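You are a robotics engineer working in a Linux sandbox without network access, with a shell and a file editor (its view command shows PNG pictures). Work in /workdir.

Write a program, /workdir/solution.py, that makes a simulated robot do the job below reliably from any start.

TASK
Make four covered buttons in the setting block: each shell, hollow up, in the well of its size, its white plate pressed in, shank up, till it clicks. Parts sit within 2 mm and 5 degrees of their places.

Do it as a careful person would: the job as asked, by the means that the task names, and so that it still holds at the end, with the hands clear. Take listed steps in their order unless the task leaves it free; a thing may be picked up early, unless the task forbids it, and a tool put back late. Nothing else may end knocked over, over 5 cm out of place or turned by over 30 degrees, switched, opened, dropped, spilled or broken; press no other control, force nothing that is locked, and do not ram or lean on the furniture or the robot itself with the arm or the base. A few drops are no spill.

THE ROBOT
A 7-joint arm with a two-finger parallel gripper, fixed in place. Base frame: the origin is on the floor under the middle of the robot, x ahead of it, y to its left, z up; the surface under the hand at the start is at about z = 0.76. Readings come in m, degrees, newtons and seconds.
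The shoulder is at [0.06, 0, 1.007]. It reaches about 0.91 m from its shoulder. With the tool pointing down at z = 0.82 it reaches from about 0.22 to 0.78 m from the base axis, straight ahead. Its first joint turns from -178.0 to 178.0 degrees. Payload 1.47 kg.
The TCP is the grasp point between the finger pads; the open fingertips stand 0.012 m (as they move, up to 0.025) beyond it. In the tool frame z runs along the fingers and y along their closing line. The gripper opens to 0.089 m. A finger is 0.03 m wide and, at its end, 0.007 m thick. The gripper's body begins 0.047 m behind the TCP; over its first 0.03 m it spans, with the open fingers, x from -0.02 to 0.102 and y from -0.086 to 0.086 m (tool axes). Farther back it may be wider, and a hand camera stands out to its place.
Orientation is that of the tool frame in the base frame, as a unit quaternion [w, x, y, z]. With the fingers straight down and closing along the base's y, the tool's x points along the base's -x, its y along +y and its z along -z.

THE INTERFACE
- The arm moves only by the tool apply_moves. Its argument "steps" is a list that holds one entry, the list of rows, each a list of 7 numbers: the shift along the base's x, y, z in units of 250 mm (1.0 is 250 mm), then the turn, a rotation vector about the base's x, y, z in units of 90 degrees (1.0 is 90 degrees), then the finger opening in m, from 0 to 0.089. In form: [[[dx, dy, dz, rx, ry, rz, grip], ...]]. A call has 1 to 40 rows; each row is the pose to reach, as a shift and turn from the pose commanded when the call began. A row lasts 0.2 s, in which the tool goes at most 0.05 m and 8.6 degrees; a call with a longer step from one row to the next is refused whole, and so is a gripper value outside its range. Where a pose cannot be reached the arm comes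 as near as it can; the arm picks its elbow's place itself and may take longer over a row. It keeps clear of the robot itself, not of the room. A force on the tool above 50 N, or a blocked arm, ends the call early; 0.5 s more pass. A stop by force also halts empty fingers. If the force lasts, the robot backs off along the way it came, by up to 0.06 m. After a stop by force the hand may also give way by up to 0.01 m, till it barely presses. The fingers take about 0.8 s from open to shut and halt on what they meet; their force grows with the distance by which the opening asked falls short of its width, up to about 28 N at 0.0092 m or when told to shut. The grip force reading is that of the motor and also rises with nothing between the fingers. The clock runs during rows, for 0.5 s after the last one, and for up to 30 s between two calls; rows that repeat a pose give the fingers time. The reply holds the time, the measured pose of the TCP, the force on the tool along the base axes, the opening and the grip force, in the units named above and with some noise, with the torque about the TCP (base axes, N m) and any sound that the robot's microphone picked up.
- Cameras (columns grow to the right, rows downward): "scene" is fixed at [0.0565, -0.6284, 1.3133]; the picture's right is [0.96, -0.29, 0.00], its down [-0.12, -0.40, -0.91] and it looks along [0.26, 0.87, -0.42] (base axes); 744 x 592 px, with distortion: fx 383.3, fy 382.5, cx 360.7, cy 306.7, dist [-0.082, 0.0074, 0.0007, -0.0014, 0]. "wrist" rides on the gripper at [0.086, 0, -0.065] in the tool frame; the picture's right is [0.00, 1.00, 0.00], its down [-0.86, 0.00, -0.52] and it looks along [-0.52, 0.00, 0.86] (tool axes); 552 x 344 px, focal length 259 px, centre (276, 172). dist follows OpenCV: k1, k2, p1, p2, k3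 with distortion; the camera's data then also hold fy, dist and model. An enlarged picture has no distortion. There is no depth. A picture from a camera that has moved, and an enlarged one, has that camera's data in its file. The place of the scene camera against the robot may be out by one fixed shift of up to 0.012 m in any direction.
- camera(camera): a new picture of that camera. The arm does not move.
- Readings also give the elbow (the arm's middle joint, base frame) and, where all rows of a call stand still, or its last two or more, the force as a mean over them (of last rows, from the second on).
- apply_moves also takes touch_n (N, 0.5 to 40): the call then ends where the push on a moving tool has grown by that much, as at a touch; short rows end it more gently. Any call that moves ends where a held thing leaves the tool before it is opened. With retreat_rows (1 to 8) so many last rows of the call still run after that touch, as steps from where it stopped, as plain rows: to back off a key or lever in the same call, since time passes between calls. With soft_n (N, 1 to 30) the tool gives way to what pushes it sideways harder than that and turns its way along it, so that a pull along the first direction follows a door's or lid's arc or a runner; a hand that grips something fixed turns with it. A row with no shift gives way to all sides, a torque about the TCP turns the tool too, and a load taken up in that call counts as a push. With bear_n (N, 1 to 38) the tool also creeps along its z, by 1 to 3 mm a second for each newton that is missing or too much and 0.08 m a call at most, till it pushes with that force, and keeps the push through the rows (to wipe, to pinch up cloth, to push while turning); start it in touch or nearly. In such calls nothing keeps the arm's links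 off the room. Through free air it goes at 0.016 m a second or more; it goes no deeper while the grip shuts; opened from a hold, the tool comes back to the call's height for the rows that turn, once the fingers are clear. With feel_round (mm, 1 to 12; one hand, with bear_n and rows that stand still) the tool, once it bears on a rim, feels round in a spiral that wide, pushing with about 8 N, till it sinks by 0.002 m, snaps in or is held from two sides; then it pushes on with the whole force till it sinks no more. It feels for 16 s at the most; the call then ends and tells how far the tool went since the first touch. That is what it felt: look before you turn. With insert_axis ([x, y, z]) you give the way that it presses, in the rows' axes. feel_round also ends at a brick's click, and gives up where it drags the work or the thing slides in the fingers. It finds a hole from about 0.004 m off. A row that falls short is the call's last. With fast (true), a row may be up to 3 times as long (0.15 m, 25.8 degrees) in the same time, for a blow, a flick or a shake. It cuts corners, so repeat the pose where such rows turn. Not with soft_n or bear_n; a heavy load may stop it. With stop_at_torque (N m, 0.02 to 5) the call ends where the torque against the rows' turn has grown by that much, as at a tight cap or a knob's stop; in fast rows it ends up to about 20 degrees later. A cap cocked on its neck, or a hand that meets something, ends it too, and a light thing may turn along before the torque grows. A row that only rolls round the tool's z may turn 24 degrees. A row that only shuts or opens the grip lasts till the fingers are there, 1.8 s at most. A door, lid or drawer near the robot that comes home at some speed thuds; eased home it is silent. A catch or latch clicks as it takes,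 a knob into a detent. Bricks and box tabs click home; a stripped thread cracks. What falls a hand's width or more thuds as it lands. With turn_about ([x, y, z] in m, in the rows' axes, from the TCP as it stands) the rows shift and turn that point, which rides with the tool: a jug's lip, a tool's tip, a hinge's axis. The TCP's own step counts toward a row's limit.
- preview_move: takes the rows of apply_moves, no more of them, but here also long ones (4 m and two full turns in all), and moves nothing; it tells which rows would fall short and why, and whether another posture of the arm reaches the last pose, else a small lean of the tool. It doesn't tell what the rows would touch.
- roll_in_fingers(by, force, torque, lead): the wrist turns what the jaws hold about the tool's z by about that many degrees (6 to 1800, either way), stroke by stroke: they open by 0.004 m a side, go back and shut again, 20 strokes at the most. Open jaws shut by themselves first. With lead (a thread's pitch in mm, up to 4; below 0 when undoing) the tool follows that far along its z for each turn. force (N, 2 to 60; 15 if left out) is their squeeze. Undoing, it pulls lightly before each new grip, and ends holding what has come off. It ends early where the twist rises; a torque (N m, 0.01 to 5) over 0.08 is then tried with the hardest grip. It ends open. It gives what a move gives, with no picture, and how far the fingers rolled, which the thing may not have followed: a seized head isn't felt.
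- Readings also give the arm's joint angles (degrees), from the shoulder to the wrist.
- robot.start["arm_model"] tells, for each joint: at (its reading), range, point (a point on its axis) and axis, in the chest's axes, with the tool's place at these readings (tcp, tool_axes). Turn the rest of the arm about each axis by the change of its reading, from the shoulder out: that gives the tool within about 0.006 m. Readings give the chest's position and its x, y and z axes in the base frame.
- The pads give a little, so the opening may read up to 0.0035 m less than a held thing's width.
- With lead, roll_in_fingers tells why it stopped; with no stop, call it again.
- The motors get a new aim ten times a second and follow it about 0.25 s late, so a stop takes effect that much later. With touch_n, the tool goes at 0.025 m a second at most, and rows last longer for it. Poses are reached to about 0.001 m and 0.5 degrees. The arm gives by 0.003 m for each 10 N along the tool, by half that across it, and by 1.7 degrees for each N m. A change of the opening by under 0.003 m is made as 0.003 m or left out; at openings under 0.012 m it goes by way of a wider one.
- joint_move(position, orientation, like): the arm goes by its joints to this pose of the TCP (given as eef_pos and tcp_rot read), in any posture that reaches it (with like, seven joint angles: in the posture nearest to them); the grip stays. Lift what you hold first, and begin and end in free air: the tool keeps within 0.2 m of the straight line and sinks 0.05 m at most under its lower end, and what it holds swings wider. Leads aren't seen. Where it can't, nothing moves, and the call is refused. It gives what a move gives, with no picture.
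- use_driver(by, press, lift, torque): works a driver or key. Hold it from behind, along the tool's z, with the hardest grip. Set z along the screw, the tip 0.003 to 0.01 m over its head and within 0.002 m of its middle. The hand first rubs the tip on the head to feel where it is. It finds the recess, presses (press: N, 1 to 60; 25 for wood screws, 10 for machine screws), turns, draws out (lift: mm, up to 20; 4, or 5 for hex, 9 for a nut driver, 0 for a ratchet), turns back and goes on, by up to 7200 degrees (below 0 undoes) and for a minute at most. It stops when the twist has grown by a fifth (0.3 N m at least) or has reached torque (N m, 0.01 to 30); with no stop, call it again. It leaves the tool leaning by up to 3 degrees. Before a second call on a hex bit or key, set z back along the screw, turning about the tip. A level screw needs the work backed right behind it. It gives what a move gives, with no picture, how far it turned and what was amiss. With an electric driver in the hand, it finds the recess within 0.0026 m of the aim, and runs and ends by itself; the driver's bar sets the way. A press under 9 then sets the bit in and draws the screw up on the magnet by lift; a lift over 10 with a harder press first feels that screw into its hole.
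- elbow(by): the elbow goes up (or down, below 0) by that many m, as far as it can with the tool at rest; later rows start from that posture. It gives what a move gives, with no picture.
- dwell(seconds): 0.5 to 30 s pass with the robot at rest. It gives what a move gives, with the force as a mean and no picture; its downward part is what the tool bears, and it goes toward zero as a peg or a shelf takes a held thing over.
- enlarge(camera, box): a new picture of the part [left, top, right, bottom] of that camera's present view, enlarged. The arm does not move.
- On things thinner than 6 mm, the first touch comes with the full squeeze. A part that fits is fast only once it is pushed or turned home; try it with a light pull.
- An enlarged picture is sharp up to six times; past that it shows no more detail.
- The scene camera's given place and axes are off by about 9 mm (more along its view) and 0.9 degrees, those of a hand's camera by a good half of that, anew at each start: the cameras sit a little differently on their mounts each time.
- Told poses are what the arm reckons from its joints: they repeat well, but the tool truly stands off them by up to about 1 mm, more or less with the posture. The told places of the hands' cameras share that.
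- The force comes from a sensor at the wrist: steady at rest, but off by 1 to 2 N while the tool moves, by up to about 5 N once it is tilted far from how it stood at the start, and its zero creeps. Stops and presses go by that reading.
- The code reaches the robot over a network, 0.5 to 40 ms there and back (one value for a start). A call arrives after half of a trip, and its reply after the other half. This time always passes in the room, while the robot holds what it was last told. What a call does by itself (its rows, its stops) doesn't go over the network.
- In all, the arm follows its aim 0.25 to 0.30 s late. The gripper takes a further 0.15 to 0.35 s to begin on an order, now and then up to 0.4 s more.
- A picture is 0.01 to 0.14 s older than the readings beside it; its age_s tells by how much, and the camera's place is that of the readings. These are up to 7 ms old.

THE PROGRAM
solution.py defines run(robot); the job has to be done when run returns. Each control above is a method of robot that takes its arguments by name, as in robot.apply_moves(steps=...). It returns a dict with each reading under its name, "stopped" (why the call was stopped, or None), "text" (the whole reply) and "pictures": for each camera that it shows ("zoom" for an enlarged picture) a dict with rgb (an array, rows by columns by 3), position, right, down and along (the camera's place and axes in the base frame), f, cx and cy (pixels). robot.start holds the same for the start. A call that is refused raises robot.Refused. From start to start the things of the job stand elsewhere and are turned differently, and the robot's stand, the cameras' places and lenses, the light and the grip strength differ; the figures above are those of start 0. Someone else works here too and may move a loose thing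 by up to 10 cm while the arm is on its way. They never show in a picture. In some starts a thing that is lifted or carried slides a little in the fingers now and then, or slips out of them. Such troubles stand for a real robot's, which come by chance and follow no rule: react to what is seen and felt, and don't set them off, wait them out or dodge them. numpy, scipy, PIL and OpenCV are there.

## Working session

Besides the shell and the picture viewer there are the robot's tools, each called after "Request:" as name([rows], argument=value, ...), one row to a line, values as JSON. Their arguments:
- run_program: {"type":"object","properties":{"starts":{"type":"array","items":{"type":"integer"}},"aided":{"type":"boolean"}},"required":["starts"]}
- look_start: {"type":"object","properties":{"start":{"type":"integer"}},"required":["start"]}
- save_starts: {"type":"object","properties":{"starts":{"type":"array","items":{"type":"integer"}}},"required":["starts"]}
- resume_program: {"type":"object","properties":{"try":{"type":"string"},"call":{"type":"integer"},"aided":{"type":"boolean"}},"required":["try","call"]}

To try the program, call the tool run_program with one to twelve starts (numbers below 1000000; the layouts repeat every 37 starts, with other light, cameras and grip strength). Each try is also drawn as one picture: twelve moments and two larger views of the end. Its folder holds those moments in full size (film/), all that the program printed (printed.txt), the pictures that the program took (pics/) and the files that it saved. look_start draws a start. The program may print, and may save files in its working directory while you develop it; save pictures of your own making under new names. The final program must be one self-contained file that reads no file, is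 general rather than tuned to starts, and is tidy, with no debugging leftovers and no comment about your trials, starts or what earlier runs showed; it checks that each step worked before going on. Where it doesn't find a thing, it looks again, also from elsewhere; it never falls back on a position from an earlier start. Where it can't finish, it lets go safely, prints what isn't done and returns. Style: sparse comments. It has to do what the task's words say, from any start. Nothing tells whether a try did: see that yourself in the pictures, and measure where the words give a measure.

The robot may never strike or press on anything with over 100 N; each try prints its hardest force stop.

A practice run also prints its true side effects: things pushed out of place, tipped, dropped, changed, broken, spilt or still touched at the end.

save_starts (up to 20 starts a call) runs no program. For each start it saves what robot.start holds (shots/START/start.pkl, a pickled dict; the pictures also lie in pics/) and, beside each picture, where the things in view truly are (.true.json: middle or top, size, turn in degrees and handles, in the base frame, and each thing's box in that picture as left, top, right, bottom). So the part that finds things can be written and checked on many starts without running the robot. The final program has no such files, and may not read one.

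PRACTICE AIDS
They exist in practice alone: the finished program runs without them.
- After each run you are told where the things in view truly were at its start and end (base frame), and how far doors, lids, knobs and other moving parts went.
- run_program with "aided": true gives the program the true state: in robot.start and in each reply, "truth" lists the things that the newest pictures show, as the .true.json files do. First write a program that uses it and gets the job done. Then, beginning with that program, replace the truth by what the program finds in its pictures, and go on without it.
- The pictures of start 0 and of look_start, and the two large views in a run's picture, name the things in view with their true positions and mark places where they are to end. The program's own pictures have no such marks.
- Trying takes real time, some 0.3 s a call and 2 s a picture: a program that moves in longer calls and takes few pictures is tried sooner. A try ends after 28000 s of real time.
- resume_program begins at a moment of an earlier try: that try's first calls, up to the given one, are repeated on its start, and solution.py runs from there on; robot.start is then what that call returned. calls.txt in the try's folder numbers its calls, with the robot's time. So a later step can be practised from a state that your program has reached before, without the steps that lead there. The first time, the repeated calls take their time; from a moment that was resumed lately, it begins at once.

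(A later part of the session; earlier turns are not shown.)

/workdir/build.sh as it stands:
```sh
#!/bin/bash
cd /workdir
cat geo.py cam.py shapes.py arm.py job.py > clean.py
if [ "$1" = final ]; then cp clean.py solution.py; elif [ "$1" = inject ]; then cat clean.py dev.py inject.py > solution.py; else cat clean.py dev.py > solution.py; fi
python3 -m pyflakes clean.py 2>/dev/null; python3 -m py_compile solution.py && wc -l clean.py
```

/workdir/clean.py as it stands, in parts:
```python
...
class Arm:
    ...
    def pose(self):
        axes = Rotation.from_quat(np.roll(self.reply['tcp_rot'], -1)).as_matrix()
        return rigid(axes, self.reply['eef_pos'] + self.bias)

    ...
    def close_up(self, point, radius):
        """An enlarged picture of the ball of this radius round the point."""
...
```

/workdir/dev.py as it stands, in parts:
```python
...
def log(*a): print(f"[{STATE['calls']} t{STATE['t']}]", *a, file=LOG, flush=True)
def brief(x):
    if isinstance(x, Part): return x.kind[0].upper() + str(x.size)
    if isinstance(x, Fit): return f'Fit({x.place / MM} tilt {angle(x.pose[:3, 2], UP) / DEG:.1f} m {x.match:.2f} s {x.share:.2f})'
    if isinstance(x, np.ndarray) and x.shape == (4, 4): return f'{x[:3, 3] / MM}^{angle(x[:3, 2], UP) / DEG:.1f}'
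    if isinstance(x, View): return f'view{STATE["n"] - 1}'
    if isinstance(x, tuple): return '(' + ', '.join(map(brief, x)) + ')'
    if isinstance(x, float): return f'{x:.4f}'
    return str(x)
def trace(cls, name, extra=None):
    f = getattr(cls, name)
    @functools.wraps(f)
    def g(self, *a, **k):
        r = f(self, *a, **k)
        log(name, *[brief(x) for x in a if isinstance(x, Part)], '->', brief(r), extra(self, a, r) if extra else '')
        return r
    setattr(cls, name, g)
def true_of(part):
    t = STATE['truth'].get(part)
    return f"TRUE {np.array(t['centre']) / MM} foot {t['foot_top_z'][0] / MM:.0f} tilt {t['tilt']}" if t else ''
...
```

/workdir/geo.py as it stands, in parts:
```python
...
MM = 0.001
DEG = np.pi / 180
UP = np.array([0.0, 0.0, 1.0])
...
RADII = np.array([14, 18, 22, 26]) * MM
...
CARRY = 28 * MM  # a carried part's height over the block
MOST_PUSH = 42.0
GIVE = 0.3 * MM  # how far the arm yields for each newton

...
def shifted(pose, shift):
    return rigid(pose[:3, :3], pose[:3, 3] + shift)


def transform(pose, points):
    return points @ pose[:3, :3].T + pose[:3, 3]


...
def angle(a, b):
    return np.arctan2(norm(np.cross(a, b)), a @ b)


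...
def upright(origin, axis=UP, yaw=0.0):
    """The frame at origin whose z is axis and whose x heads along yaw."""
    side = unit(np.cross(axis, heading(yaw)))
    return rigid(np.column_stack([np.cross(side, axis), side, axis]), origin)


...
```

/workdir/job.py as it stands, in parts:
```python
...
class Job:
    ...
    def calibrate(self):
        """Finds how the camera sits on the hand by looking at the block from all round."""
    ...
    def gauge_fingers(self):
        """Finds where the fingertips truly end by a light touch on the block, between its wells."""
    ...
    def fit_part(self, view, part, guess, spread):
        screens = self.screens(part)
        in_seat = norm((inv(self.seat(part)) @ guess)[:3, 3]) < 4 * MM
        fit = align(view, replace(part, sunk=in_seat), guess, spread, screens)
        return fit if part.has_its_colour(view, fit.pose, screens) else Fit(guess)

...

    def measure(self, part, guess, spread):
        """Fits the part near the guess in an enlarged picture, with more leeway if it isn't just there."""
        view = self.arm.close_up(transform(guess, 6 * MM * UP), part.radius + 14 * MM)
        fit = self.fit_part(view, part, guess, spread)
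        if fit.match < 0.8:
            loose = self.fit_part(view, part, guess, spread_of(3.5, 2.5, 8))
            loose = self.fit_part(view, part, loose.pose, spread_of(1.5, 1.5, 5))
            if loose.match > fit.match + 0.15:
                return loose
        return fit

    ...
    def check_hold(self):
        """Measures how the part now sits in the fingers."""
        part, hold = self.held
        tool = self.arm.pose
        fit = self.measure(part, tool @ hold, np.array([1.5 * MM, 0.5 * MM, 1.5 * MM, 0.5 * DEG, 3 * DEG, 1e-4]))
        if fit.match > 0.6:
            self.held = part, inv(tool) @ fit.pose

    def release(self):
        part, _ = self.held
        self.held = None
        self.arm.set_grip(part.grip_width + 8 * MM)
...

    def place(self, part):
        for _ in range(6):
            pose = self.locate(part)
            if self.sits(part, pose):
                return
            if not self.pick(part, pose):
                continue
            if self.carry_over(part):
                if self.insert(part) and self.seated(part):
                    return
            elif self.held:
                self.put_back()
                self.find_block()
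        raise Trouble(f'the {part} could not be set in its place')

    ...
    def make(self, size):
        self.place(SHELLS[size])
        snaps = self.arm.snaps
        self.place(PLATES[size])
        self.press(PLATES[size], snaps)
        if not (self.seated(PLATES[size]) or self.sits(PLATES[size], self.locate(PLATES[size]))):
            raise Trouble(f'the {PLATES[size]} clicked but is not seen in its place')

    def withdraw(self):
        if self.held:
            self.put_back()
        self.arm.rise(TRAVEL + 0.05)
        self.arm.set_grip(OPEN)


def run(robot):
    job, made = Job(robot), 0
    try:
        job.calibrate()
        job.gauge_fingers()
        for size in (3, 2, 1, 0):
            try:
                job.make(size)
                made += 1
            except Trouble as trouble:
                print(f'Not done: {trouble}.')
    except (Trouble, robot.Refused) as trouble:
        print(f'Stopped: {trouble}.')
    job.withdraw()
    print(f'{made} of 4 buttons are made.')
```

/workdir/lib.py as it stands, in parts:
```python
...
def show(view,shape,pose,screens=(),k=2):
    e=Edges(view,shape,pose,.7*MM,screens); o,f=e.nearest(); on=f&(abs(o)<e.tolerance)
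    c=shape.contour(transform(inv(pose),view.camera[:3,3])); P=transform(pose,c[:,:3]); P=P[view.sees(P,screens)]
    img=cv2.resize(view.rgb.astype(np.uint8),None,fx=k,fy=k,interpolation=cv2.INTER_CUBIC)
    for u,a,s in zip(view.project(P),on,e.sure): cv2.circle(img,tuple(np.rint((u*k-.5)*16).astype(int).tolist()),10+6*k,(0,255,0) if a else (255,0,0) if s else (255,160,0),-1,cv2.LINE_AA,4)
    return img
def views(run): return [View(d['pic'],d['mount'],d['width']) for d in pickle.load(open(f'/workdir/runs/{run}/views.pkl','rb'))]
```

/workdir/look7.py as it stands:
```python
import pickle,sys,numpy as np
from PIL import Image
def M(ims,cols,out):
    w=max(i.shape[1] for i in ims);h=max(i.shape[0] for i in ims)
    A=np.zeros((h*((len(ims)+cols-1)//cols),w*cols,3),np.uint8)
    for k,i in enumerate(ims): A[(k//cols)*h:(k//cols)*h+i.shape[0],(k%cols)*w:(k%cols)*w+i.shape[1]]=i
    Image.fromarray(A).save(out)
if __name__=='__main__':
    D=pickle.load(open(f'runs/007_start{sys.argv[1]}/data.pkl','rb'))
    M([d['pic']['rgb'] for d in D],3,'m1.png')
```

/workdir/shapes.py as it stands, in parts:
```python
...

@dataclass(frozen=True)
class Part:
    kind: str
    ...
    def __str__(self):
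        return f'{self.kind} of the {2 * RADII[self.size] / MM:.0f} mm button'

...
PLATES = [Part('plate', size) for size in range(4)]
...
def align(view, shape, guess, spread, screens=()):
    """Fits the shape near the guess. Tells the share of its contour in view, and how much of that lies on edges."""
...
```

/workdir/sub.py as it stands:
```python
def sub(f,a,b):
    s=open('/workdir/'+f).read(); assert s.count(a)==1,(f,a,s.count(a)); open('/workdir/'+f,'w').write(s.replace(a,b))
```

```bash
cd /workdir && cat dev.py digest.py lib.py; ls; ls runs 2>/dev/null | tail
```

```text
# ================================================================ development logging
import functools, pickle, traceback
np.set_printoptions(precision=2, suppress=True, linewidth=200)
LOG = open('log.txt', 'w'); STATE = dict(truth={}, n=0, calls=0, t=0); VIEWS = []
NAMES = {'red button shell': SHELLS[0], 'yellow button shell': SHELLS[1], 'green button shell': SHELLS[2], 'blue button shell': SHELLS[3],
         'tiny button plate': PLATES[0], 'small button plate': PLATES[1], 'medium button plate': PLATES[2], 'large button plate': PLATES[3]}
def log(*a): print(f"[{STATE['calls']} t{STATE['t']}]", *a, file=LOG, flush=True)
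def brief(x):
    if isinstance(x, Part): return x.kind[0].upper() + str(x.size)
    if isinstance(x, Fit): return f'Fit({x.place / MM} tilt {angle(x.pose[:3, 2], UP) / DEG:.1f} m {x.match:.2f} s {x.share:.2f})'
    if isinstance(x, np.ndarray) and x.shape == (4, 4): return f'{x[:3, 3] / MM}^{angle(x[:3, 2], UP) / DEG:.1f}'
    if isinstance(x, View): return f'view{STATE["n"] - 1}'
    if isinstance(x, tuple): return '(' + ', '.join(map(brief, x)) + ')'
    if isinstance(x, float): return f'{x:.4f}'
    return str(x)
def trace(cls, name, extra=None):
    f = getattr(cls, name)
    @functools.wraps(f)
    def g(self, *a, **k):
        r = f(self, *a, **k)
        log(name, *[brief(x) for x in a if isinstance(x, Part)], '->', brief(r), extra(self, a, r) if extra else '')
        return r
    setattr(cls, name, g)
def true_of(part):
    t = STATE['truth'].get(part)
    return f"TRUE {np.array(t['centre']) / MM} foot {t['foot_top_z'][0] / MM:.0f} tilt {t['tilt']}" if t else ''
trace(Job, 'find_block', lambda s, a, r: brief(s.block))
trace(Job, 'calibrate', lambda s, a, r: f'mount {s.arm.mount[:3, 3] / MM} block {brief(s.block)} {true_of("setting block")}')
trace(Job, 'check_block', lambda s, a, r: brief(s.block) + ' m %.2f' % STATE['fit'].match)
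trace(Job, 'gauge_fingers', lambda s, a, r: f'extra {s.arm.extra_reach / MM:.2f}')
trace(Job, 'survey', lambda s, a, r: ' '.join(f'{brief(p)}:{m:.2f}' for p, (_, m) in s.seen.items()))
trace(Job, 'measure', lambda s, a, r: f'view{STATE["n"] - 1} moved {transform(inv(a[1]), r.place) / MM} tilt {angle(a[1][:3, 2], r.pose[:3, 2]) / DEG:.1f} {true_of(a[0])}')
trace(Job, 'plan_grip', lambda s, a, r: f'swing {(r[0] - azimuth(a[1][:3, 3])) / DEG:.0f} r {norm((a[1][:3, 3] - SHOULDER)[:2]):.3f}')
for _n in ('rummage', 'examine', 'pick', 'carry_over', 'insert', 'seated', 'put_back', 'place', 'press'):
    trace(Job, _n, lambda s, a, r: f"w {s.arm.width / MM:.1f} g {s.arm.reply['grasp_force']} j {np.round(s.arm.reply['joint angles']).astype(int).tolist()}")
trace(Job, 'touch')
trace(Arm, 'feel', lambda s, a, r: f'{s.pose[:3, 3] / MM} F {s.force}')
_align = align
def align(*a, **k):
    STATE['fit'] = _align(*a, **k); return STATE['fit']
_solve = solve_mount
def solve_mount(v, f):
    r = _solve(v, f); log('solve_mount', len(v), 'misfit %.2f' % (r[2] * 1e3), ['%.2f' % x.match for x in f]); return r
_note, _view, _push = Arm._note, Arm._view, Job.push_home
def note(self, reply):
    STATE['calls'] += 1; STATE['t'] = reply['time']
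    st = reply['stopped']
    if st and 'as much as was asked' not in st or reply.get('heard'): log('  !!', str(st)[:150], reply.get('heard'))
    r = _note(self, reply)
    if STATE.get('push'): log('   ease' if STATE['push'] == 'ease' else '   push', self.pose[:3, 3] / MM, self.force, reply['torque'])
    return r
def view(self, reply, name):
    STATE['calls'] += reply is not self.robot.start
    STATE['truth'] = {NAMES.get(t['name'], t['name']): t for t in reply.get('truth', [])}
    VIEWS.append(dict(pic=reply['pictures'][name], mount=self.mount, width=self.width, truth=reply.get('truth'))); STATE['n'] += 1
    return _view(self, reply, name)
def push(self):
    STATE['push'] = True; _push(self); STATE['push'] = False
_ease = Job.ease_in
def ease(self, level):
    z = self.arm.pose[2, 3]; STATE['push'] = 'ease'; _ease(self, level); STATE['push'] = False
    log('ease_in %.1f -> %.1f' % ((z - level) / MM + .7, (self.arm.pose[2, 3] - level) / MM + .7))
Arm._note, Arm._view, Job.push_home, Job.ease_in = note, view, push, ease
_run = run
def run(robot):
    _jm = robot.joint_move
    def jm(**k):
        try: return _jm(**k)
        except robot.Refused as e: log('  !! refused', k['position'], str(e)[:200]); raise
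    try: robot.joint_move = jm
    except Exception: pass
    try: _run(robot)
    except Exception: traceback.print_exc(file=LOG); LOG.flush(); raise
    finally: pickle.dump(VIEWS, open('views.pkl', 'wb'))
import sys,re,glob,os
def digest(d):
    L=open(d+'/log.txt').read().split('\n'); out=[]; push=None; npush=0
    prev=''
    for l in L:
        b=l.split('] ',1)[-1]; tag=l.split(' ')[0]
        if 'solve_mount' in l: out.append(b[:30]+' min '+min(re.findall(r"'(.*?)'",b)))
        elif 'gauge' in l: out.append(b[-12:])
        elif b.startswith('ease_in'): out.append('e'+b.split()[1]+'>'+b.split()[3])
        elif 'push' in l:
            npush+=1; fz=lambda x: float(re.findall(r'\[(.*?)\]',x)[1].split()[2])
            if push is None or fz(b)>fz(push): push=b
        elif b.startswith('press'):
            if push: out.append(f"{b[6:8]}:{npush}x"+re.findall(r'\[.*?\]',push)[1].replace('  ',' '))
            push=None; npush=0
        elif '!!' in l and 'snap' not in l: out.append('\n   '+l[:170])
        elif re.search(r'(pick|carry_over|insert|seated|check_block).*-> False|examine.*None|put_back|touch -> None|Error|Trace',l): out.append('\n   '+l[:100])
        elif b.startswith('check_block') and float(b.split(' m ')[1])<.8: out.append('\n   '+l[:100])
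        elif b.startswith('measure'):
            m=float(re.search(r' m ([\d.]+)',b).group(1)); mv=[float(x) for x in re.search(r'moved \[(.*?)\]',b).group(1).split()]; t=float(re.search(r'\] tilt ([\d.]+) (TRUE|$)',b+'').group(1)) if re.search(r'\] tilt ([\d.]+) (TRUE|$)',b) else 0
            if m<.75 or max(abs(mv[0]),abs(mv[1]))>1.3 or abs(mv[2])>2.3 or t>4: out.append('\n   '+l[:200])
        elif b.startswith('find_block') and any('mount' in o for o in out): out.append('\n   '+l[:80])
    print(os.path.basename(d),L[-2].split(']')[0]+']',' '.join(out))
for p in sys.argv[1:]:
    for d in sorted(glob.glob('runs/'+p+'*')): digest(d)
import pickle,time,sys
from PIL import Image
from look7 import M
for _f in ('geo.py','cam.py','shapes.py'): exec(open('/workdir/'+_f).read())
np.set_printoptions(precision=2,suppress=True,linewidth=170)
NAMES={'red button shell':SHELLS[0],'yellow button shell':SHELLS[1],'green button shell':SHELLS[2],'blue button shell':SHELLS[3],
 'tiny button plate':PLATES[0],'small button plate':PLATES[1],'medium button plate':PLATES[2],'large button plate':PLATES[3]}
STARTS=(0,2,4,5,10,12,13,14,15,17,20,25)
def load(s): return pickle.load(open(f'/workdir/runs/007_start{s}/data.pkl','rb'))
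def draw(view,shape,pose,img=None,col=(255,0,255),k=1,hidden=None):
    if img is None: img=cv2.resize(view.rgb.astype(np.uint8),None,fx=k,fy=k,interpolation=cv2.INTER_CUBIC)
    p=shape.contour(transform(inv(pose),view.camera[:3,3]))[:,:3]; P=transform(pose,p)
    ok=view.sees(P,hidden or ())
    for u in view.project(P)[ok]: cv2.circle(img,tuple(np.rint((u*k-.5)*16).astype(int).tolist()),12,col,-1,cv2.LINE_AA,4)
    return img
def show(view,shape,pose,screens=(),k=2):
    e=Edges(view,shape,pose,.7*MM,screens); o,f=e.nearest(); on=f&(abs(o)<e.tolerance)
    c=shape.contour(transform(inv(pose),view.camera[:3,3])); P=transform(pose,c[:,:3]); P=P[view.sees(P,screens)]
    img=cv2.resize(view.rgb.astype(np.uint8),None,fx=k,fy=k,interpolation=cv2.INTER_CUBIC)
    for u,a,s in zip(view.project(P),on,e.sure): cv2.circle(img,tuple(np.rint((u*k-.5)*16).astype(int).tolist()),10+6*k,(0,255,0) if a else (255,0,0) if s else (255,160,0),-1,cv2.LINE_AA,4)
    return img
def views(run): return [View(d['pic'],d['mount'],d['width']) for d in pickle.load(open(f'/workdir/runs/{run}/views.pkl','rb'))]
__pycache__
arm.py
ba.py
ba2.py
ba3.py
base.py
build.sh
cal.pkl
cam.py
chk.py
clean.py
dev.py
digest.py
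ex.py
geo.py
inject.py
job.py
lab.py
lib.py
look7.py
m1.png
m2.png
m3.png
mont.py
pics
rows.pkl
runs
shapes.py
shots
show.py
solution.py
start0
sub.py
t1.py
t10.py
t11.py
t12.py
t13.py
t14.py
t15.py
t16.py
t17.py
t18.py
t19.py
t2.py
t20.py
t21.py
t22.py
t23.py
t24.py
t25.py
t3.py
t4.py
t5.py
t6.py
t7.py
t8.py
t9.py
v.py
v2.py
x7.npy
015_start22
015_start23
015_start24
015_start25
015_start26
015_start39
015_start40
015_start43
015_start44
015_start54
```

```bash
cd /workdir && python3 digest.py 015; grep -n "measure" runs/015_start26/log.txt | head -40
```

```text
015_start22 [348 t443.2] solve_mount 6 misfit 0.87 ['0. min 0.95 e extra 0.12 P3:7x[-1.73 -2.43 20.94] e1.1>1.0 e-0.7>-0.7 P2:5x[-3.63 -3.06 13.24] e2.7>2.6 P1:7x[-3.62 -2.06 19.62] e3.5>1.6 
   [319 t402.4] check_block -> True [522.96 385.84 780.56]^0.1 m 0.79 P0:10x[-3.02 -2.1 29.39]
015_start23 [378 t501.1] solve_mount 6 misfit 0.13 ['0. min 0.94 e extra 0.27 
   [55 t79.5] pick S3 -> False w 64.1 g 0.1 j [67, 34, 1, 100, -1, 46, 0] e3.3>1.6 P3:5x[-1.8 -3.04 13.96] e2.9>2.0 P2:5x[-3.  -2.66 13.03] e1.1>1.1 P1:8x[-3.32 -3.55 22.65] e2.9>2.8 P0:6x[-3.35 -3.62 14.31]
015_start24 [378 t490.4] solve_mount 6 misfit 0.57 ['0. min 0.85  extra -0.82 P3:8x[-3.06 -2.52 24.77] e1.2>1.1 P2:8x[-3.06 -2.76 25.1 ] e3.3>0.9 P1:5x[-1.7 -2.95 13.44] e3.1>2.7 P0:9x[-2.77 -3.37 28.62]
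015_start25 [375 t502.1] solve_mount 6 misfit 0.35 ['0. min 0.94  extra -0.51 e2.9>2.1 P3:9x[-2.35 -2.28 25.48] e2.4>2.3 e-1.2>-1.2 P2:10x[-3.67 -3.67 27.69] e3.1>2.2 e-0.7>-0.7 P1:6x[-2.48 -3.97 13.56] e1.6>1.5 
   [362 t479.0] check_block -> True [518.32 532.36 781.97]^0.6 m 0.77 P0:8x[-2.7 -3.31 17.8 ]
015_start26 [384 t512.6] solve_mount 6 misfit 0.29 ['0. min 0.97 e extra 1.53 e0.9>0.8 e-0.3>-0.3 P3:5x[-2.91 -0.8 11.67] e3.6>2.2 P2:6x[-3.46 -0.62 16.16] e3.6>1.8 
   [274 t361.8] measure P1 -> Fit([634.78  70.82 807.16] tilt 10.3 m 1.00 s 0.21) view60 moved [-0.52 -0.22  0.17] tilt 10.5 TRUE [638.  71. 816.] foot 809 tilt 1 e3.9>1.5 P1:7x[-4.12 -0.59 21.04] e3.6>0.7 e-0.4>-0.4 
   [370 t489.6] check_block -> True [680.49 104.25 779.03]^0.3 m 0.77 P0:7x[-4.98 -0.33 23.02]
015_start39 [394 t525.8] solve_mount 6 misfit 0.19 ['0. min 0.96 e extra 0.70 
   [53 t72.3] measure S3 -> Fit([439.88 229.04 759.11] tilt 4.7 m 0.32 s 1.00) view13 moved [ 2.08 -2.46 -1.22] tilt 4.3 TRUE [192. 480. 766.] foot 760 tilt 0 
   [55 t72.3] measure S3 -> Fit([434.88 224.8  755.11] tilt 40.1 m 0.43 s 1.00) view15 moved [ 0.43  0.63 -1.33] tilt 1.2 TRUE [192. 480. 766.] foot 760 tilt 0 
   [57 t72.3] measure S3 -> Fit([388.62 280.62 759.21] tilt 44.8 m 0.30 s 1.00) view17 moved [-0.14 -0.14 -0.63] tilt 1.7 TRUE [192. 480. 766.] foot 760 tilt 0 
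   [57 t72.3] examine S3 -> None w 88.7 g 0.0 j [36, -5, -4, 144, 0, 28, 0] P3:7x[-2.61 -5.15 23.53] e2.7>0.8 P2:6x[-3.19 -4.76 17.02] e2.8>0.5 P1:10x[-3.78 -4.38 28.36] e1.2>1.2 
   [365 t485.8] check_block -> True [466.87 484.13 780.9 ]^0.6 m 0.74 
   [381 t502.8] check_block -> True [467.08 484.11 781.04]^0.6 m 0.78 P0:7x[-3.45 -3.45 17.02]
015_start40 [367 t481.8] solve_mount 6 misfit 0.32 ['0. min 0.75  extra -0.31 e2.0>1.8 P3:7x[-2.78 -1.99 18.87] 
   [148 t200.3] check_block -> True [554.1  444.33 780.47]^0.1 m 0.79 e1.5>1.4 
   [179 t241.0] check_block -> True [554.06 444.41 780.49]^0.1 m 0.78 e0.1>0.1 P2:6x[-3.45 -2.71 15.68] e3.6>0.8 P1:7x[-2.52 -2.71 18.38] e3.5>2.6 P0:6x[-2.2 -3.38 15.64]
015_start43 [363 t473.2] solve_mount 6 misfit 0.15 ['0. min 0.96 e extra 0.70 
   [58 t80.1] measure S3 -> Fit([449.09 447.7  806.41] tilt 0.9 m 1.00 s 0.90) view14 moved [ 0.33  0.23 -2.44] tilt 0.5 TRUE [449. 447. 812.] foot 805 tilt 1 e1.1>1.1 P3:5x[-1.57 -3.41 14.54] e0.5>0.5 e-0.4>-0.4 P2:7x[-2.06 -2.3 19.8 ] e3.0>0.3 
   [270 t349.1] check_block -> True [539.16 441.13 781.75]^0.7 m 0.79 P1:6x[-2.45 -2.81 16.06] e3.0>1.2 
   [350 t452.2] check_block -> True [539.45 440.96 781.6 ]^0.7 m 0.71 P0:6x[-1.7 -1.32 13.66]
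015_start44 [393 t510.6] solve_mount 6 misfit 0.32 ['0. min 0.95  extra -0.26 
   [61 t85.0] measure S3 -> Fit([257.34 609.46 760.68] tilt 0.5 m 0.99 s 1.00) view15 moved [-3.65  2.33  0.2 ] tilt 0.3 TRUE [219. 636. 766.] foot 760 tilt 0 
   [66 t93.1] pick S3 -> False w 63.6 g 0.0 j [71, 44, 2, 82, -1, 54, 1] e0.9>0.8 e-0.0>-0.0 P3:5x[-4.33 -3.62 18.57] e2.9>0.8 e-0.7>-0.7 P2:6x[-5.12 -3.03 21.78] e3.0>0.1 P1:7x[-3.89 -2.4 23.58] e3.4>1.9 P0:8x[-4.89 -3.58 25.27]
015_start54 [378 t490.8] solve_mount 6 misfit 0.32 ['0. min 0.97 e extra 0.89 e2.6>2.5 P3:7x[-2.19 -1.64 15.62] e3.6>2.1 P2:8x[-1.55 -3.18 19.25] e0.9>0.9 
   [246 t319.8] measure P1 -> Fit([796.35 195.48 759.44] tilt 0.4 m 0.00 s 0.00) view49 moved [0. 0. 0.] tilt 0.0 TRUE [727. 221. 767.] foot 760 tilt 0 
   [246 t319.8] pick P1 -> False w 24.1 g 0.1 j [15, 60, 0, 52, 0, 54, 0] P1:7x[-1.3 -4.23 17.83] e3.0>1.2 P0:6x[-0.78 -3.8 15.23]
18:[54 t70.7] measure S3 -> Fit([396.59 292.44 758.87] tilt 0.1 m 1.00 s 1.00) view14 moved [-0.24 -0.04 -0.51] tilt 0.5 TRUE [398. 292. 766.] foot 760 tilt 0
21:[60 t77.3] measure S3 -> Fit([396.09 292.11 759.21] tilt 0.1 m 0.99 s 1.00) view15 moved [-0.49 -0.33  0.34] tilt 0.1 TRUE [398. 292. 766.] foot 760 tilt 0
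26:[67 t89.3] measure S3 -> Fit([726.95 164.93 806.63] tilt 0.3 m 0.97 s 0.92) view17 moved [-0.21  0.02  0.08] tilt 0.2 TRUE [729. 165. 814.] foot 808 tilt 0
35:[78 t104.9] measure S3 -> Fit([737.56 167.18 771.83] tilt 0.5 m 0.91 s 0.79) view18 moved [-0.27  0.1  -0.11] tilt 0.3 TRUE [739. 167. 780.] foot 773 tilt 0
39:[85 t110.9] measure P3 -> Fit([593.28 176.43 757.63] tilt 0.9 m 1.00 s 1.00) view20 moved [-0.32 -0.07 -1.39] tilt 0.6 TRUE [595. 176. 767.] foot 760 tilt 0
42:[91 t118.3] measure P3 -> Fit([592.49 176.04 757.94] tilt 0.5 m 0.99 s 1.00) view21 moved [-0.79 -0.39  0.3 ] tilt 0.4 TRUE [595. 176. 767.] foot 760 tilt 0
47:[98 t129.1] measure S3 -> Fit([737.5  167.22 771.5 ] tilt 0.3 m 0.96 s 0.38) view23 moved [-0.38 -0.07  0.07] tilt 0.1 TRUE [739. 167. 780.] foot 773 tilt 0
48:[99 t129.1] measure P3 -> Fit([727.59 165.08 806.67] tilt 0.3 m 0.98 s 0.68) view24 moved [ 0.11  0.21 -0.11] tilt 0.1 TRUE [729. 165. 815.] foot 808 tilt 0
52:[107 t140.0] measure P3 -> Fit([738.16 167.14 780.88] tilt 0.4 m 1.00 s 1.00) view25 moved [ 0.64 -0.04 -0.26] tilt 0.3 TRUE [740. 167. 790.] foot 783 tilt 0
65:[124 t163.6] measure P3 -> Fit([737.39 166.91 780.32] tilt 0.3 m 1.00 s 1.00) view27 moved [ 0.24 -0.26 -0.64] tilt 0.2 TRUE [739. 166. 788.] foot 782 tilt 0
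74:[149 t192.8] measure S2 -> Fit([267.   457.1  758.76] tilt 0.4 m 1.00 s 1.00) view35 moved [ 0.   -0.19 -0.61] tilt 0.3 TRUE [268. 457. 766.] foot 760 tilt 0
77:[155 t199.6] measure S2 -> Fit([266.44 456.7  759.23] tilt 0.4 m 0.99 s 1.00) view36 moved [-0.56 -0.4   0.46] tilt 0.1 TRUE [268. 457. 766.] foot 760 tilt 0
82:[162 t213.8] measure S2 -> Fit([679.86 114.16 805.91] tilt 0.3 m 0.97 s 0.92) view38 moved [-0.27 -0.2   0.25] tilt 0.2 TRUE [682. 114. 813.] foot 807 tilt 0
91:[175 t230.2] measure S2 -> Fit([689.35 116.38 771.7 ] tilt 0.6 m 0.97 s 0.79) view39 moved [-0.13  0.13  0.13] tilt 0.3 TRUE [691. 116. 780.] foot 773 tilt 0
95:[182 t237.3] measure P2 -> Fit([487.03 379.07 757.96] tilt 0.2 m 1.00 s 1.00) view41 moved [ 0.07 -0.53 -1.33] tilt 0.4 TRUE [488. 379. 767.] foot 760 tilt 0
98:[188 t244.6] measure P2 -> Fit([486.32 378.52 758.08] tilt 0.4 m 0.97 s 1.00) view42 moved [-0.71 -0.55  0.12] tilt 0.3 TRUE [488. 379. 767.] foot 760 tilt 0
103:[197 t258.6] measure S2 -> Fit([689.11 116.27 772.02] tilt 0.4 m 0.91 s 0.48) view44 moved [-0.1   0.1   0.15] tilt 0.2 TRUE [691. 116. 780.] foot 773 tilt 0
104:[198 t258.6] measure P2 -> Fit([678.73 114.06 806.14] tilt 0.2 m 0.96 s 0.71) view45 moved [-0.36  0.13  0.25] tilt 0.3 TRUE [681. 114. 815.] foot 808 tilt 0
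107:[205 t268.4] measure P2 -> Fit([689.68 115.64 781.2 ] tilt 0.2 m 1.00 s 1.00) view46 moved [ 0.56 -0.59 -0.36] tilt 0.2 TRUE [691. 115. 790.] foot 783 tilt 0
121:[222 t293.5] measure P2 -> Fit([689.31 115.86 780.21] tilt 0.3 m 1.00 s 1.00) view48 moved [-0.22 -0.69 -1.05] tilt 0.5 TRUE [691. 115. 788.] foot 782 tilt 0
124:[229 t299.1] measure S1 -> Fit([382.3  385.36 758.52] tilt 0.1 m 1.00 s 1.00) view50 moved [-0.18 -0.08 -0.45] tilt 0.6 TRUE [383. 385. 766.] foot 760 tilt 0
127:[235 t306.1] measure S1 -> Fit([382.01 384.98 758.73] tilt 0.0 m 1.00 s 1.00) view51 moved [-0.29 -0.38  0.21] tilt 0.1 TRUE [383. 385. 766.] foot 760 tilt 0
132:[242 t319.1] measure S1 -> Fit([636.38  70.48 806.46] tilt 0.7 m 1.00 s 0.92) view53 moved [-0.61 -0.07  0.24] tilt 0.4 TRUE [638.  70. 814.] foot 807 tilt 1
141:[253 t334.6] measure S1 -> Fit([645.79  71.46 772.  ] tilt 0.3 m 1.00 s 0.78) view54 moved [-0.78  0.16  0.31] tilt 0.0 TRUE [648.  71. 780.] foot 773 tilt 0
145:[260 t339.7] measure P1 -> Fit([819.59   6.06 757.83] tilt 1.2 m 1.00 s 1.00) view56 moved [-0.17 -0.03 -1.58] tilt 0.3 TRUE [821.   5. 767.] foot 760 tilt 0
148:[266 t346.7] measure P1 -> Fit([818.41   6.   757.9 ] tilt 0.5 m 1.00 s 1.00) view57 moved [-1.18 -0.06  0.04] tilt 0.7 TRUE [821.   5. 767.] foot 760 tilt 0
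153:[273 t361.8] measure S1 -> Fit([646.73  71.49 771.83] tilt 0.3 m 0.97 s 0.54) view59 moved [-0.56  0.15  0.06] tilt 0.1 TRUE [648.  71. 780.] foot 773 tilt 0
154:[274 t361.8] measure P1 -> Fit([634.78  70.82 807.16] tilt 10.3 m 1.00 s 0.21) view60 moved [-0.52 -0.22  0.17] tilt 10.5 TRUE [638.  71. 816.] foot 809 tilt 1
163:[285 t376.9] measure P1 -> Fit([646.18  71.57 781.05] tilt 0.2 m 1.00 s 1.00) view61 moved [-0.57  0.12 -0.42] tilt 0.3 TRUE [648.  71. 790.] foot 783 tilt 0
178:[303 t403.7] measure P1 -> Fit([646.16  71.58 780.45] tilt 0.5 m 1.00 s 1.00) view63 moved [-0.29 -0.04 -1.  ] tilt 0.6 TRUE [647.  71. 788.] foot 782 tilt 0
181:[310 t408.9] measure S0 -> Fit([391.87 470.6  758.76] tilt 1.2 m 1.00 s 1.00) view65 moved [-0.22 -0.15 -1.23] tilt 1.0 TRUE [393. 470. 766.] foot 760 tilt 0
184:[316 t415.9] measure S0 -> Fit([391.86 470.29 758.53] tilt 0.3 m 1.00 s 1.00) view66 moved [-0.   -0.3  -0.23] tilt 0.9 TRUE [393. 470. 766.] foot 760 tilt 0
189:[323 t429.2] measure S0 -> Fit([598.87  31.11 806.61] tilt 0.5 m 0.97 s 0.88) view68 moved [-0.61  0.09  0.28] tilt 0.1 TRUE [601.  31. 814.] foot 807 tilt 0
198:[335 t445.1] measure S0 -> Fit([608.64  31.93 771.92] tilt 0.1 m 1.00 s 0.75) view69 moved [-0.89 -0.09  0.04] tilt 0.3 TRUE [610.  31. 780.] foot 773 tilt 0
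202:[342 t450.3] measure P0 -> Fit([844.23  99.13 758.04] tilt 1.8 m 1.00 s 1.00) view71 moved [ 0.01 -0.04 -1.46] tilt 0.8 TRUE [845.  98. 767.] foot 760 tilt 0
205:[348 t456.8] measure P0 -> Fit([844.12  99.17 757.81] tilt 0.7 m 1.00 s 1.00) view72 moved [-0.1   0.04 -0.23] tilt 1.0 TRUE [845.  98. 767.] foot 760 tilt 0
210:[355 t472.4] measure S0 -> Fit([608.97  32.11 771.98] tilt 0.4 m 1.00 s 0.49) view74 moved [-0.73  0.14  0.18] tilt 0.1 TRUE [610.  31. 780.] foot 773 tilt 0
211:[356 t472.4] measure P0 -> Fit([601.33  38.7  807.31] tilt 0.5 m 1.00 s 0.33) view75 moved [-0.75 -0.13  0.07] tilt 0.3 TRUE [603.  38. 816.] foot 809 tilt 0
215:[364 t483.1] measure P0 -> Fit([608.69  31.8  781.12] tilt 0.3 m 1.00 s 1.00) view76 moved [-0.29 -0.27 -0.38] tilt 0.2 TRUE [610.  31. 790.] foot 783 tilt 0
230:[384 t512.6] measure P0 -> Fit([609.01  31.88 780.54] tilt 0.8 m 1.00 s 1.00) view78 moved [ 0.02 -0.41 -0.99] tilt 1.0 TRUE [610.  31. 788.] foot 782 tilt 0
```

```bash
cd /workdir && python3 - <<'E'
from sub import sub
sub('job.py', "            if loose.match > fit.match + 0.15:\n", "            if loose.match > fit.match + 0.15 and loose.share > 0.3:\n")
sub('job.py', """    def place(self, part):
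        for _ in range(6):
""", """    def place(self, part):
        if part in self.placed:
            return
        for _ in range(6):
""")
sub('job.py', """    job, made = Job(robot), 0
    try:
        job.calibrate()
        job.gauge_fingers()
        for size in (3, 2, 1, 0):
            try:
                job.make(size)
                made += 1
            except Trouble as trouble:
                print(f'Not done: {trouble}.')
    except (Trouble, robot.Refused) as trouble:
        print(f'Stopped: {trouble}.')
    job.withdraw()
    print(f'{made} of 4 buttons are made.')""", """    job, left = Job(robot), [3, 2, 1, 0]
    try:
        job.calibrate()
        job.gauge_fingers()
        for size in 2 * left:  # a button that fails gets a second turn, when the others are out of the way
            try:
                if size in left:
                    job.make(size)
                    left.remove(size)
            except Trouble as trouble:
                print(f'Put off: {trouble}.')
    except (Trouble, robot.Refused) as trouble:
        print(f'Stopped: {trouble}.')
    job.withdraw()
    for size in left:
        print(f'Not done: the {button_name(size)}.')
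    print(f'{4 - len(left)} of 4 buttons are made.')""")
sub('shapes.py', """@dataclass(frozen=True)
class Part:""", """def button_name(size):
    return f'{2 * RADII[size] / MM:.0f} mm button'


@dataclass(frozen=True)
class Part:""")
sub('shapes.py', "f'{self.kind} of the {2 * RADII[self.size] / MM:.0f} mm button'", "f'{self.kind} of the {button_name(self.size)}'")
E
./build.sh
cat > t26.py <<'E'
from lib import *
import glob,re
exec(open('job.py').read().split('def run(')[0].split('class Job')[0])
v=views('015_start26')[60]
p=PLATES[1]
g=upright(np.array([635.3,71.04,807.0])*MM,UP,0)
sp=np.array([1.5 * MM, 0.5 * MM, 1.5 * MM, 0.5 * DEG, 3 * DEG, 1e-4])
f=align(v,p,g,sp); print(f.place/MM,angle(f.pose[:3,2],UP)/DEG,f.match,f.share)
Image.fromarray(show(v,p,f.pose)).save('m1.png')
E
python3 t26.py
```

```text
1088 clean.py
[633.6   71.01 807.46] 1.273962545424179 0.6470588235294118 0.2361111111111111
```

View /workdir/m1.png

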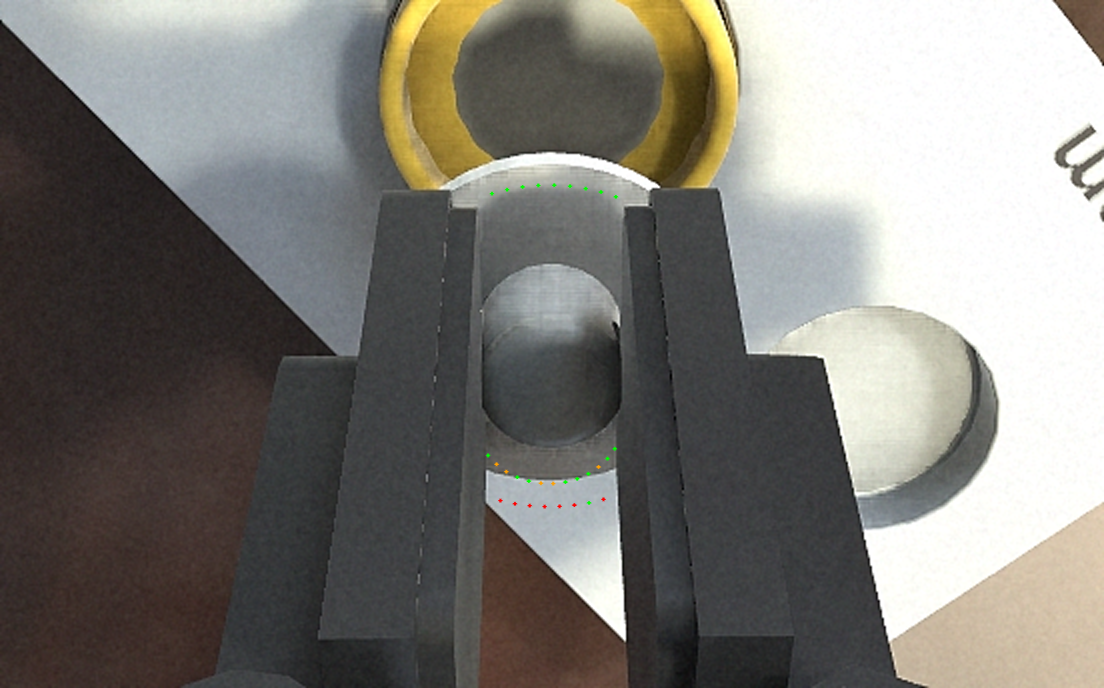

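```bash
cd /workdir && grep -h "measure P" runs/01[3-5]_*/log.txt | awk '{print}' | grep -E "Fit\(\[ *[-0-9.]+ +[-0-9.]+ +80[0-9]\." | sed -E 's/TRUE.*//' | awk '{$1="";$2="";print}' | grep -E "P[01]" | head -70
```

```text
  measure P1 -> Fit([567.95 438.39 806.37] tilt 0.5 m 0.96 s 0.40) view67 moved [-0.42 0.19 0.02] tilt 0.7
  measure P0 -> Fit([535.07 478.94 807.57] tilt 0.6 m 1.00 s 0.20) view85 moved [ 0.35 0.15 -0.35] tilt 0.3
  measure P1 -> Fit([547.76 371.22 806.33] tilt 2.0 m 0.87 s 0.45) view65 moved [-0.38 0.25 -0.69] tilt 1.7
  measure P0 -> Fit([510.84 409.45 807.46] tilt 1.1 m 1.00 s 0.30) view87 moved [-1.05 0.19 -0.27] tilt 0.9
  measure P1 -> Fit([434.07 345.4 806.79] tilt 0.1 m 0.79 s 0.41) view74 moved [-0.16 -0.15 -0.06] tilt 0.0
  measure P0 -> Fit([499.48 414.19 809.3 ] tilt 0.4 m 1.00 s 0.30) view76 moved [-0.62 0.01 0.55] tilt 0.2
  measure P0 -> Fit([490.73 434.55 807.75] tilt 0.6 m 1.00 s 0.30) view97 moved [-0.51 -0.13 -0.03] tilt 0.3
  measure P1 -> Fit([588.4 352.2 807.58] tilt 0.3 m 1.00 s 0.41) view75 moved [-0.68 -0.44 0.19] tilt 0.1
  measure P1 -> Fit([361.05 618.57 809.37] tilt 1.5 m 1.00 s 0.40) view71 moved [-0.62 -0.02 -0.43] tilt 1.1
  measure P0 -> Fit([308.71 621.8 809.77] tilt 1.1 m 0.95 s 0.34) view92 moved [-0.47 0.17 -0.51] tilt 0.8
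  measure P1 -> Fit([551.3 350.96 808.43] tilt 1.8 m 0.87 s 0.43) view51 moved [-0.13 -0.04 -0.6 ] tilt 1.8
  measure P0 -> Fit([593.82 319.82 807.73] tilt 0.5 m 1.00 s 0.33) view66 moved [-0.41 0.12 0.06] tilt 0.1
  measure P1 -> Fit([517.69 453.12 808.79] tilt 0.2 m 0.97 s 0.44) view55 moved [-0.92 -0. -0.1 ] tilt 0.3
  measure P0 -> Fit([570.79 467.91 808. ] tilt 0.2 m 1.00 s 0.33) view70 moved [-0.05 -0.03 -0.39] tilt 0.1
  measure P1 -> Fit([433.5 435.07 809.55] tilt 1.3 m 0.88 s 0.38) view57 moved [-0.51 0.15 -0.18] tilt 1.1
  measure P0 -> Fit([398.47 475.06 808.43] tilt 1.0 m 1.00 s 0.28) view72 moved [-0.53 0.04 -0.16] tilt 0.3
  measure P1 -> Fit([504.2 569.29 809.69] tilt 0.3 m 1.00 s 0.26) view53 moved [-0.68 -0.2 -0.47] tilt 0.5
  measure P0 -> Fit([491.83 623.43 809.58] tilt 0.6 m 1.00 s 0.32) view68 moved [-0.14 0.07 -0.77] tilt 0.5
  measure P1 -> Fit([634.78 70.82 807.16] tilt 10.3 m 1.00 s 0.21) view60 moved [-0.52 -0.22 0.17] tilt 10.5
  measure P0 -> Fit([601.33 38.7 807.31] tilt 0.5 m 1.00 s 0.33) view75 moved [-0.75 -0.13 0.07] tilt 0.3
  measure P1 -> Fit([506.79 470.88 807.42] tilt 1.6 m 0.96 s 0.42) view66 moved [-0.65 -0.33 -0.98] tilt 1.1
  measure P0 -> Fit([558.51 468.64 807.39] tilt 1.3 m 1.00 s 0.33) view81 moved [-0.74 -0.28 -0.88] tilt 0.9
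  measure P1 -> Fit([524.16 478.4 808.21] tilt 0.3 m 0.89 s 0.40) view55 moved [-0.22 -0.06 -0.24] tilt 0.7
  measure P0 -> Fit([495.75 524.54 809.11] tilt 0.2 m 1.00 s 0.30) view70 moved [0.28 0.09 0.23] tilt 0.2
  measure P1 -> Fit([575.93 423.96 808.61] tilt 0.6 m 0.97 s 0.45) view55 moved [-0.27 -0.05 -0.12] tilt 0.3
  measure P0 -> Fit([628.7 414.39 808.6 ] tilt 0.4 m 0.85 s 0.22) view70 moved [-0.6 -0.09 -0.57] tilt 0.2
  measure P1 -> Fit([478.63 316.24 807.85] tilt 0.2 m 1.00 s 0.42) view58 moved [ 0.01 -0.29 -0.24] tilt 0.3
  measure P0 -> Fit([526.43 340.12 807.77] tilt 0.3 m 0.95 s 0.33) view73 moved [-0.51 -0.21 -0.11] tilt 0.4
  measure P1 -> Fit([360.93 618.05 809.43] tilt 0.9 m 1.00 s 0.41) view56 moved [-0.39 0.14 -0.43] tilt 0.9
  measure P0 -> Fit([308.36 622.01 808.13] tilt 1.1 m 1.00 s 0.36) view71 moved [-0.53 0.27 -0.34] tilt 0.9
```

```bash
cd /workdir && cat > t26.py <<'E'
from lib import *
v=views('015_start26')[60]
p=PLATES[1]
g=upright(np.array([635.3,71.04,807.0])*MM,UP,0)
sp=np.array([1.5 * MM, 0.5 * MM, 1.5 * MM, 0.5 * DEG, 3 * DEG, 1e-4])
ims=[]
for dx in (-2,0,1,2,3):
  for s in (sp, sp*[.4,1,.6,1,.5,1]):
    f=align(v,p,shifted(g,[dx*MM,0,0]),s); print(dx,f.place/MM,angle(f.pose[:3,2],UP)/DEG,f.match,f.share)
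    if dx==2: ims.append(show(v,p,f.pose)[100:560,330:780])
Image.fromarray(np.hstack(ims)).save('m1.png')
E
python3 t26.py
```

```text
-2 [635.6   71.13 806.02] 0.9013067589647245 1.0 0.2638888888888889
-2 [634.92  71.1  805.12] 0.9674151691033704 0.6111111111111112 0.25
0 [633.6   71.01 807.46] 1.273962545424179 0.6470588235294118 0.2361111111111111
0 [635.78  71.14 806.3 ] 0.6128437203193753 1.0 0.2638888888888889
1 [635.89  71.14 806.46] 0.6100888623232935 1.0 0.2638888888888889
1 [636.11  71.15 806.78] 0.3167482574487521 1.0 0.2638888888888889
2 [636.    71.15 806.62] 0.5019614763149521 1.0 0.2638888888888889
2 [636.54  71.12 807.39] 0.03977578269157916 1.0 0.2777777777777778
3 [636.13  71.15 806.82] 0.38727920892356227 1.0 0.2638888888888889
3 [637.24  71.18 808.26] 0.11514813759761892 0.4 0.2777777777777778
```

View /workdir/m1.png

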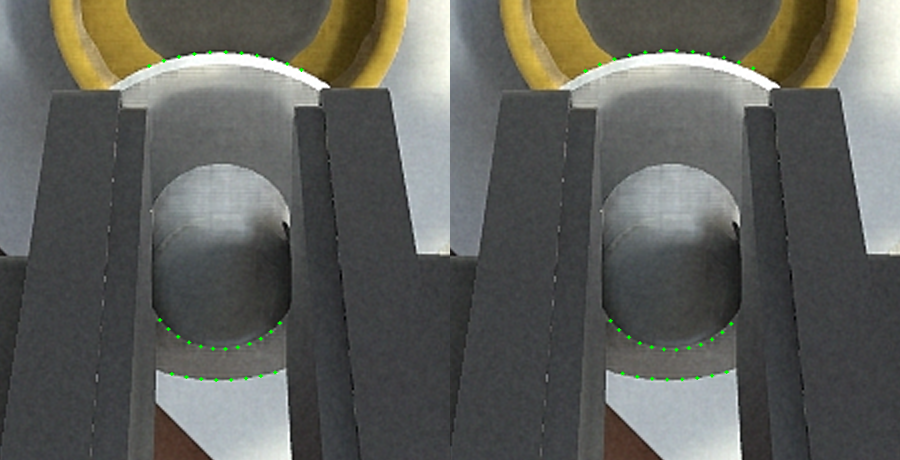

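```bash
cd /workdir && python3 - <<'E'
from sub import sub
sub('job.py', """        tool = self.arm.pose
        fit = self.measure(part, tool @ hold, np.array([1.5 * MM, 0.5 * MM, 1.5 * MM, 0.5 * DEG, 3 * DEG, 1e-4]))
        if fit.match > 0.6:
            self.held = part, inv(tool) @ fit.pose
""", """        tool = self.arm.pose
        view = self.close_up(part, tool @ hold)
        for leeway in (0.4, 1, 2.5):
            fit = self.fit_part(view, part, tool @ hold, leeway * SLIDE)
            if fit.match > 0.78:
                self.held = part, inv(tool) @ fit.pose
                return
""")
sub('job.py', """    def measure(self, part, guess, spread):
        \"\"\"Fits the part near the guess in an enlarged picture, with more leeway if it isn't just there.\"\"\"
        view = self.arm.close_up(transform(guess, 6 * MM * UP), part.radius + 14 * MM)
""", """    def close_up(self, part, pose):
        return self.arm.close_up(transform(pose, 6 * MM * UP), part.radius + 14 * MM)

    def measure(self, part, guess, spread):
        \"\"\"Fits the part near the guess in an enlarged picture, with more leeway if it isn't just there.\"\"\"
        view = self.close_up(part, guess)
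""")
sub('geo.py', """MOST_PUSH = 42.0
""", """SLIDE = np.array([1.5 * MM, 0.5 * MM, 1.5 * MM, 0.5 * DEG, 3 * DEG, 0.01 * DEG])  # a part's play in the fingers
MOST_PUSH = 42.0
""")
sub('dev.py', """trace(Job, 'touch')
""", """trace(Job, 'touch')
_hold = Job.check_hold
def hold(self):
    p, h = self.held; _hold(self); d = inv(h) @ self.held[1]
    log('check_hold', brief(p), brief(STATE['fit']), f'view{STATE["n"] - 1} moved {d[:3, 3] / MM} tilt {angle(d[:3, 2], UP) / DEG:.1f} {true_of(p)}')
Job.check_hold = hold
""")
sub('digest.py', "elif b.startswith('measure'):", "elif b.startswith(('measure','check_hold')):")
E
grep -n "check_hold" -A12 job.py | head -30; ./build.sh
```

```text
341:    def check_hold(self):
342-        """Measures how the part now sits in the fingers."""
343-        part, hold = self.held
344-        tool = self.arm.pose
345-        view = self.close_up(part, tool @ hold)
346-        for leeway in (0.4, 1, 2.5):
347-            fit = self.fit_part(view, part, tool @ hold, leeway * SLIDE)
348-            if fit.match > 0.78:
349-                self.held = part, inv(tool) @ fit.pose
350-                return
351-
352-    def release(self):
353-        part, _ = self.held
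--
380:        self.check_hold()
381-        ahead = (arm.pose @ self.held[1])[:3, 0]
382-        tool = self.seat(part, np.arctan2(ahead[1], ahead[0])) @ inv(self.held[1])
383-        gap = (WELL_DEPTH if part.kind == 'shell' else SHELL_HEIGHT - PLATE_LOOSE) + 4 * MM
384-        arm.settle(shifted(tool, gap * UP), pace=0.008, touch_n=5)
385-        if not self.still_held():
386-            return False
387-        if arm.feel(tool[:3, 3] - arm.pose[:3, 3] - 1 * MM * UP):
388-            self.ease_in(tool[2, 3] + 0.7 * MM)
389-        self.release()
390-        return True
391-
392-    def sits(self, part, pose):
1095 clean.py
```

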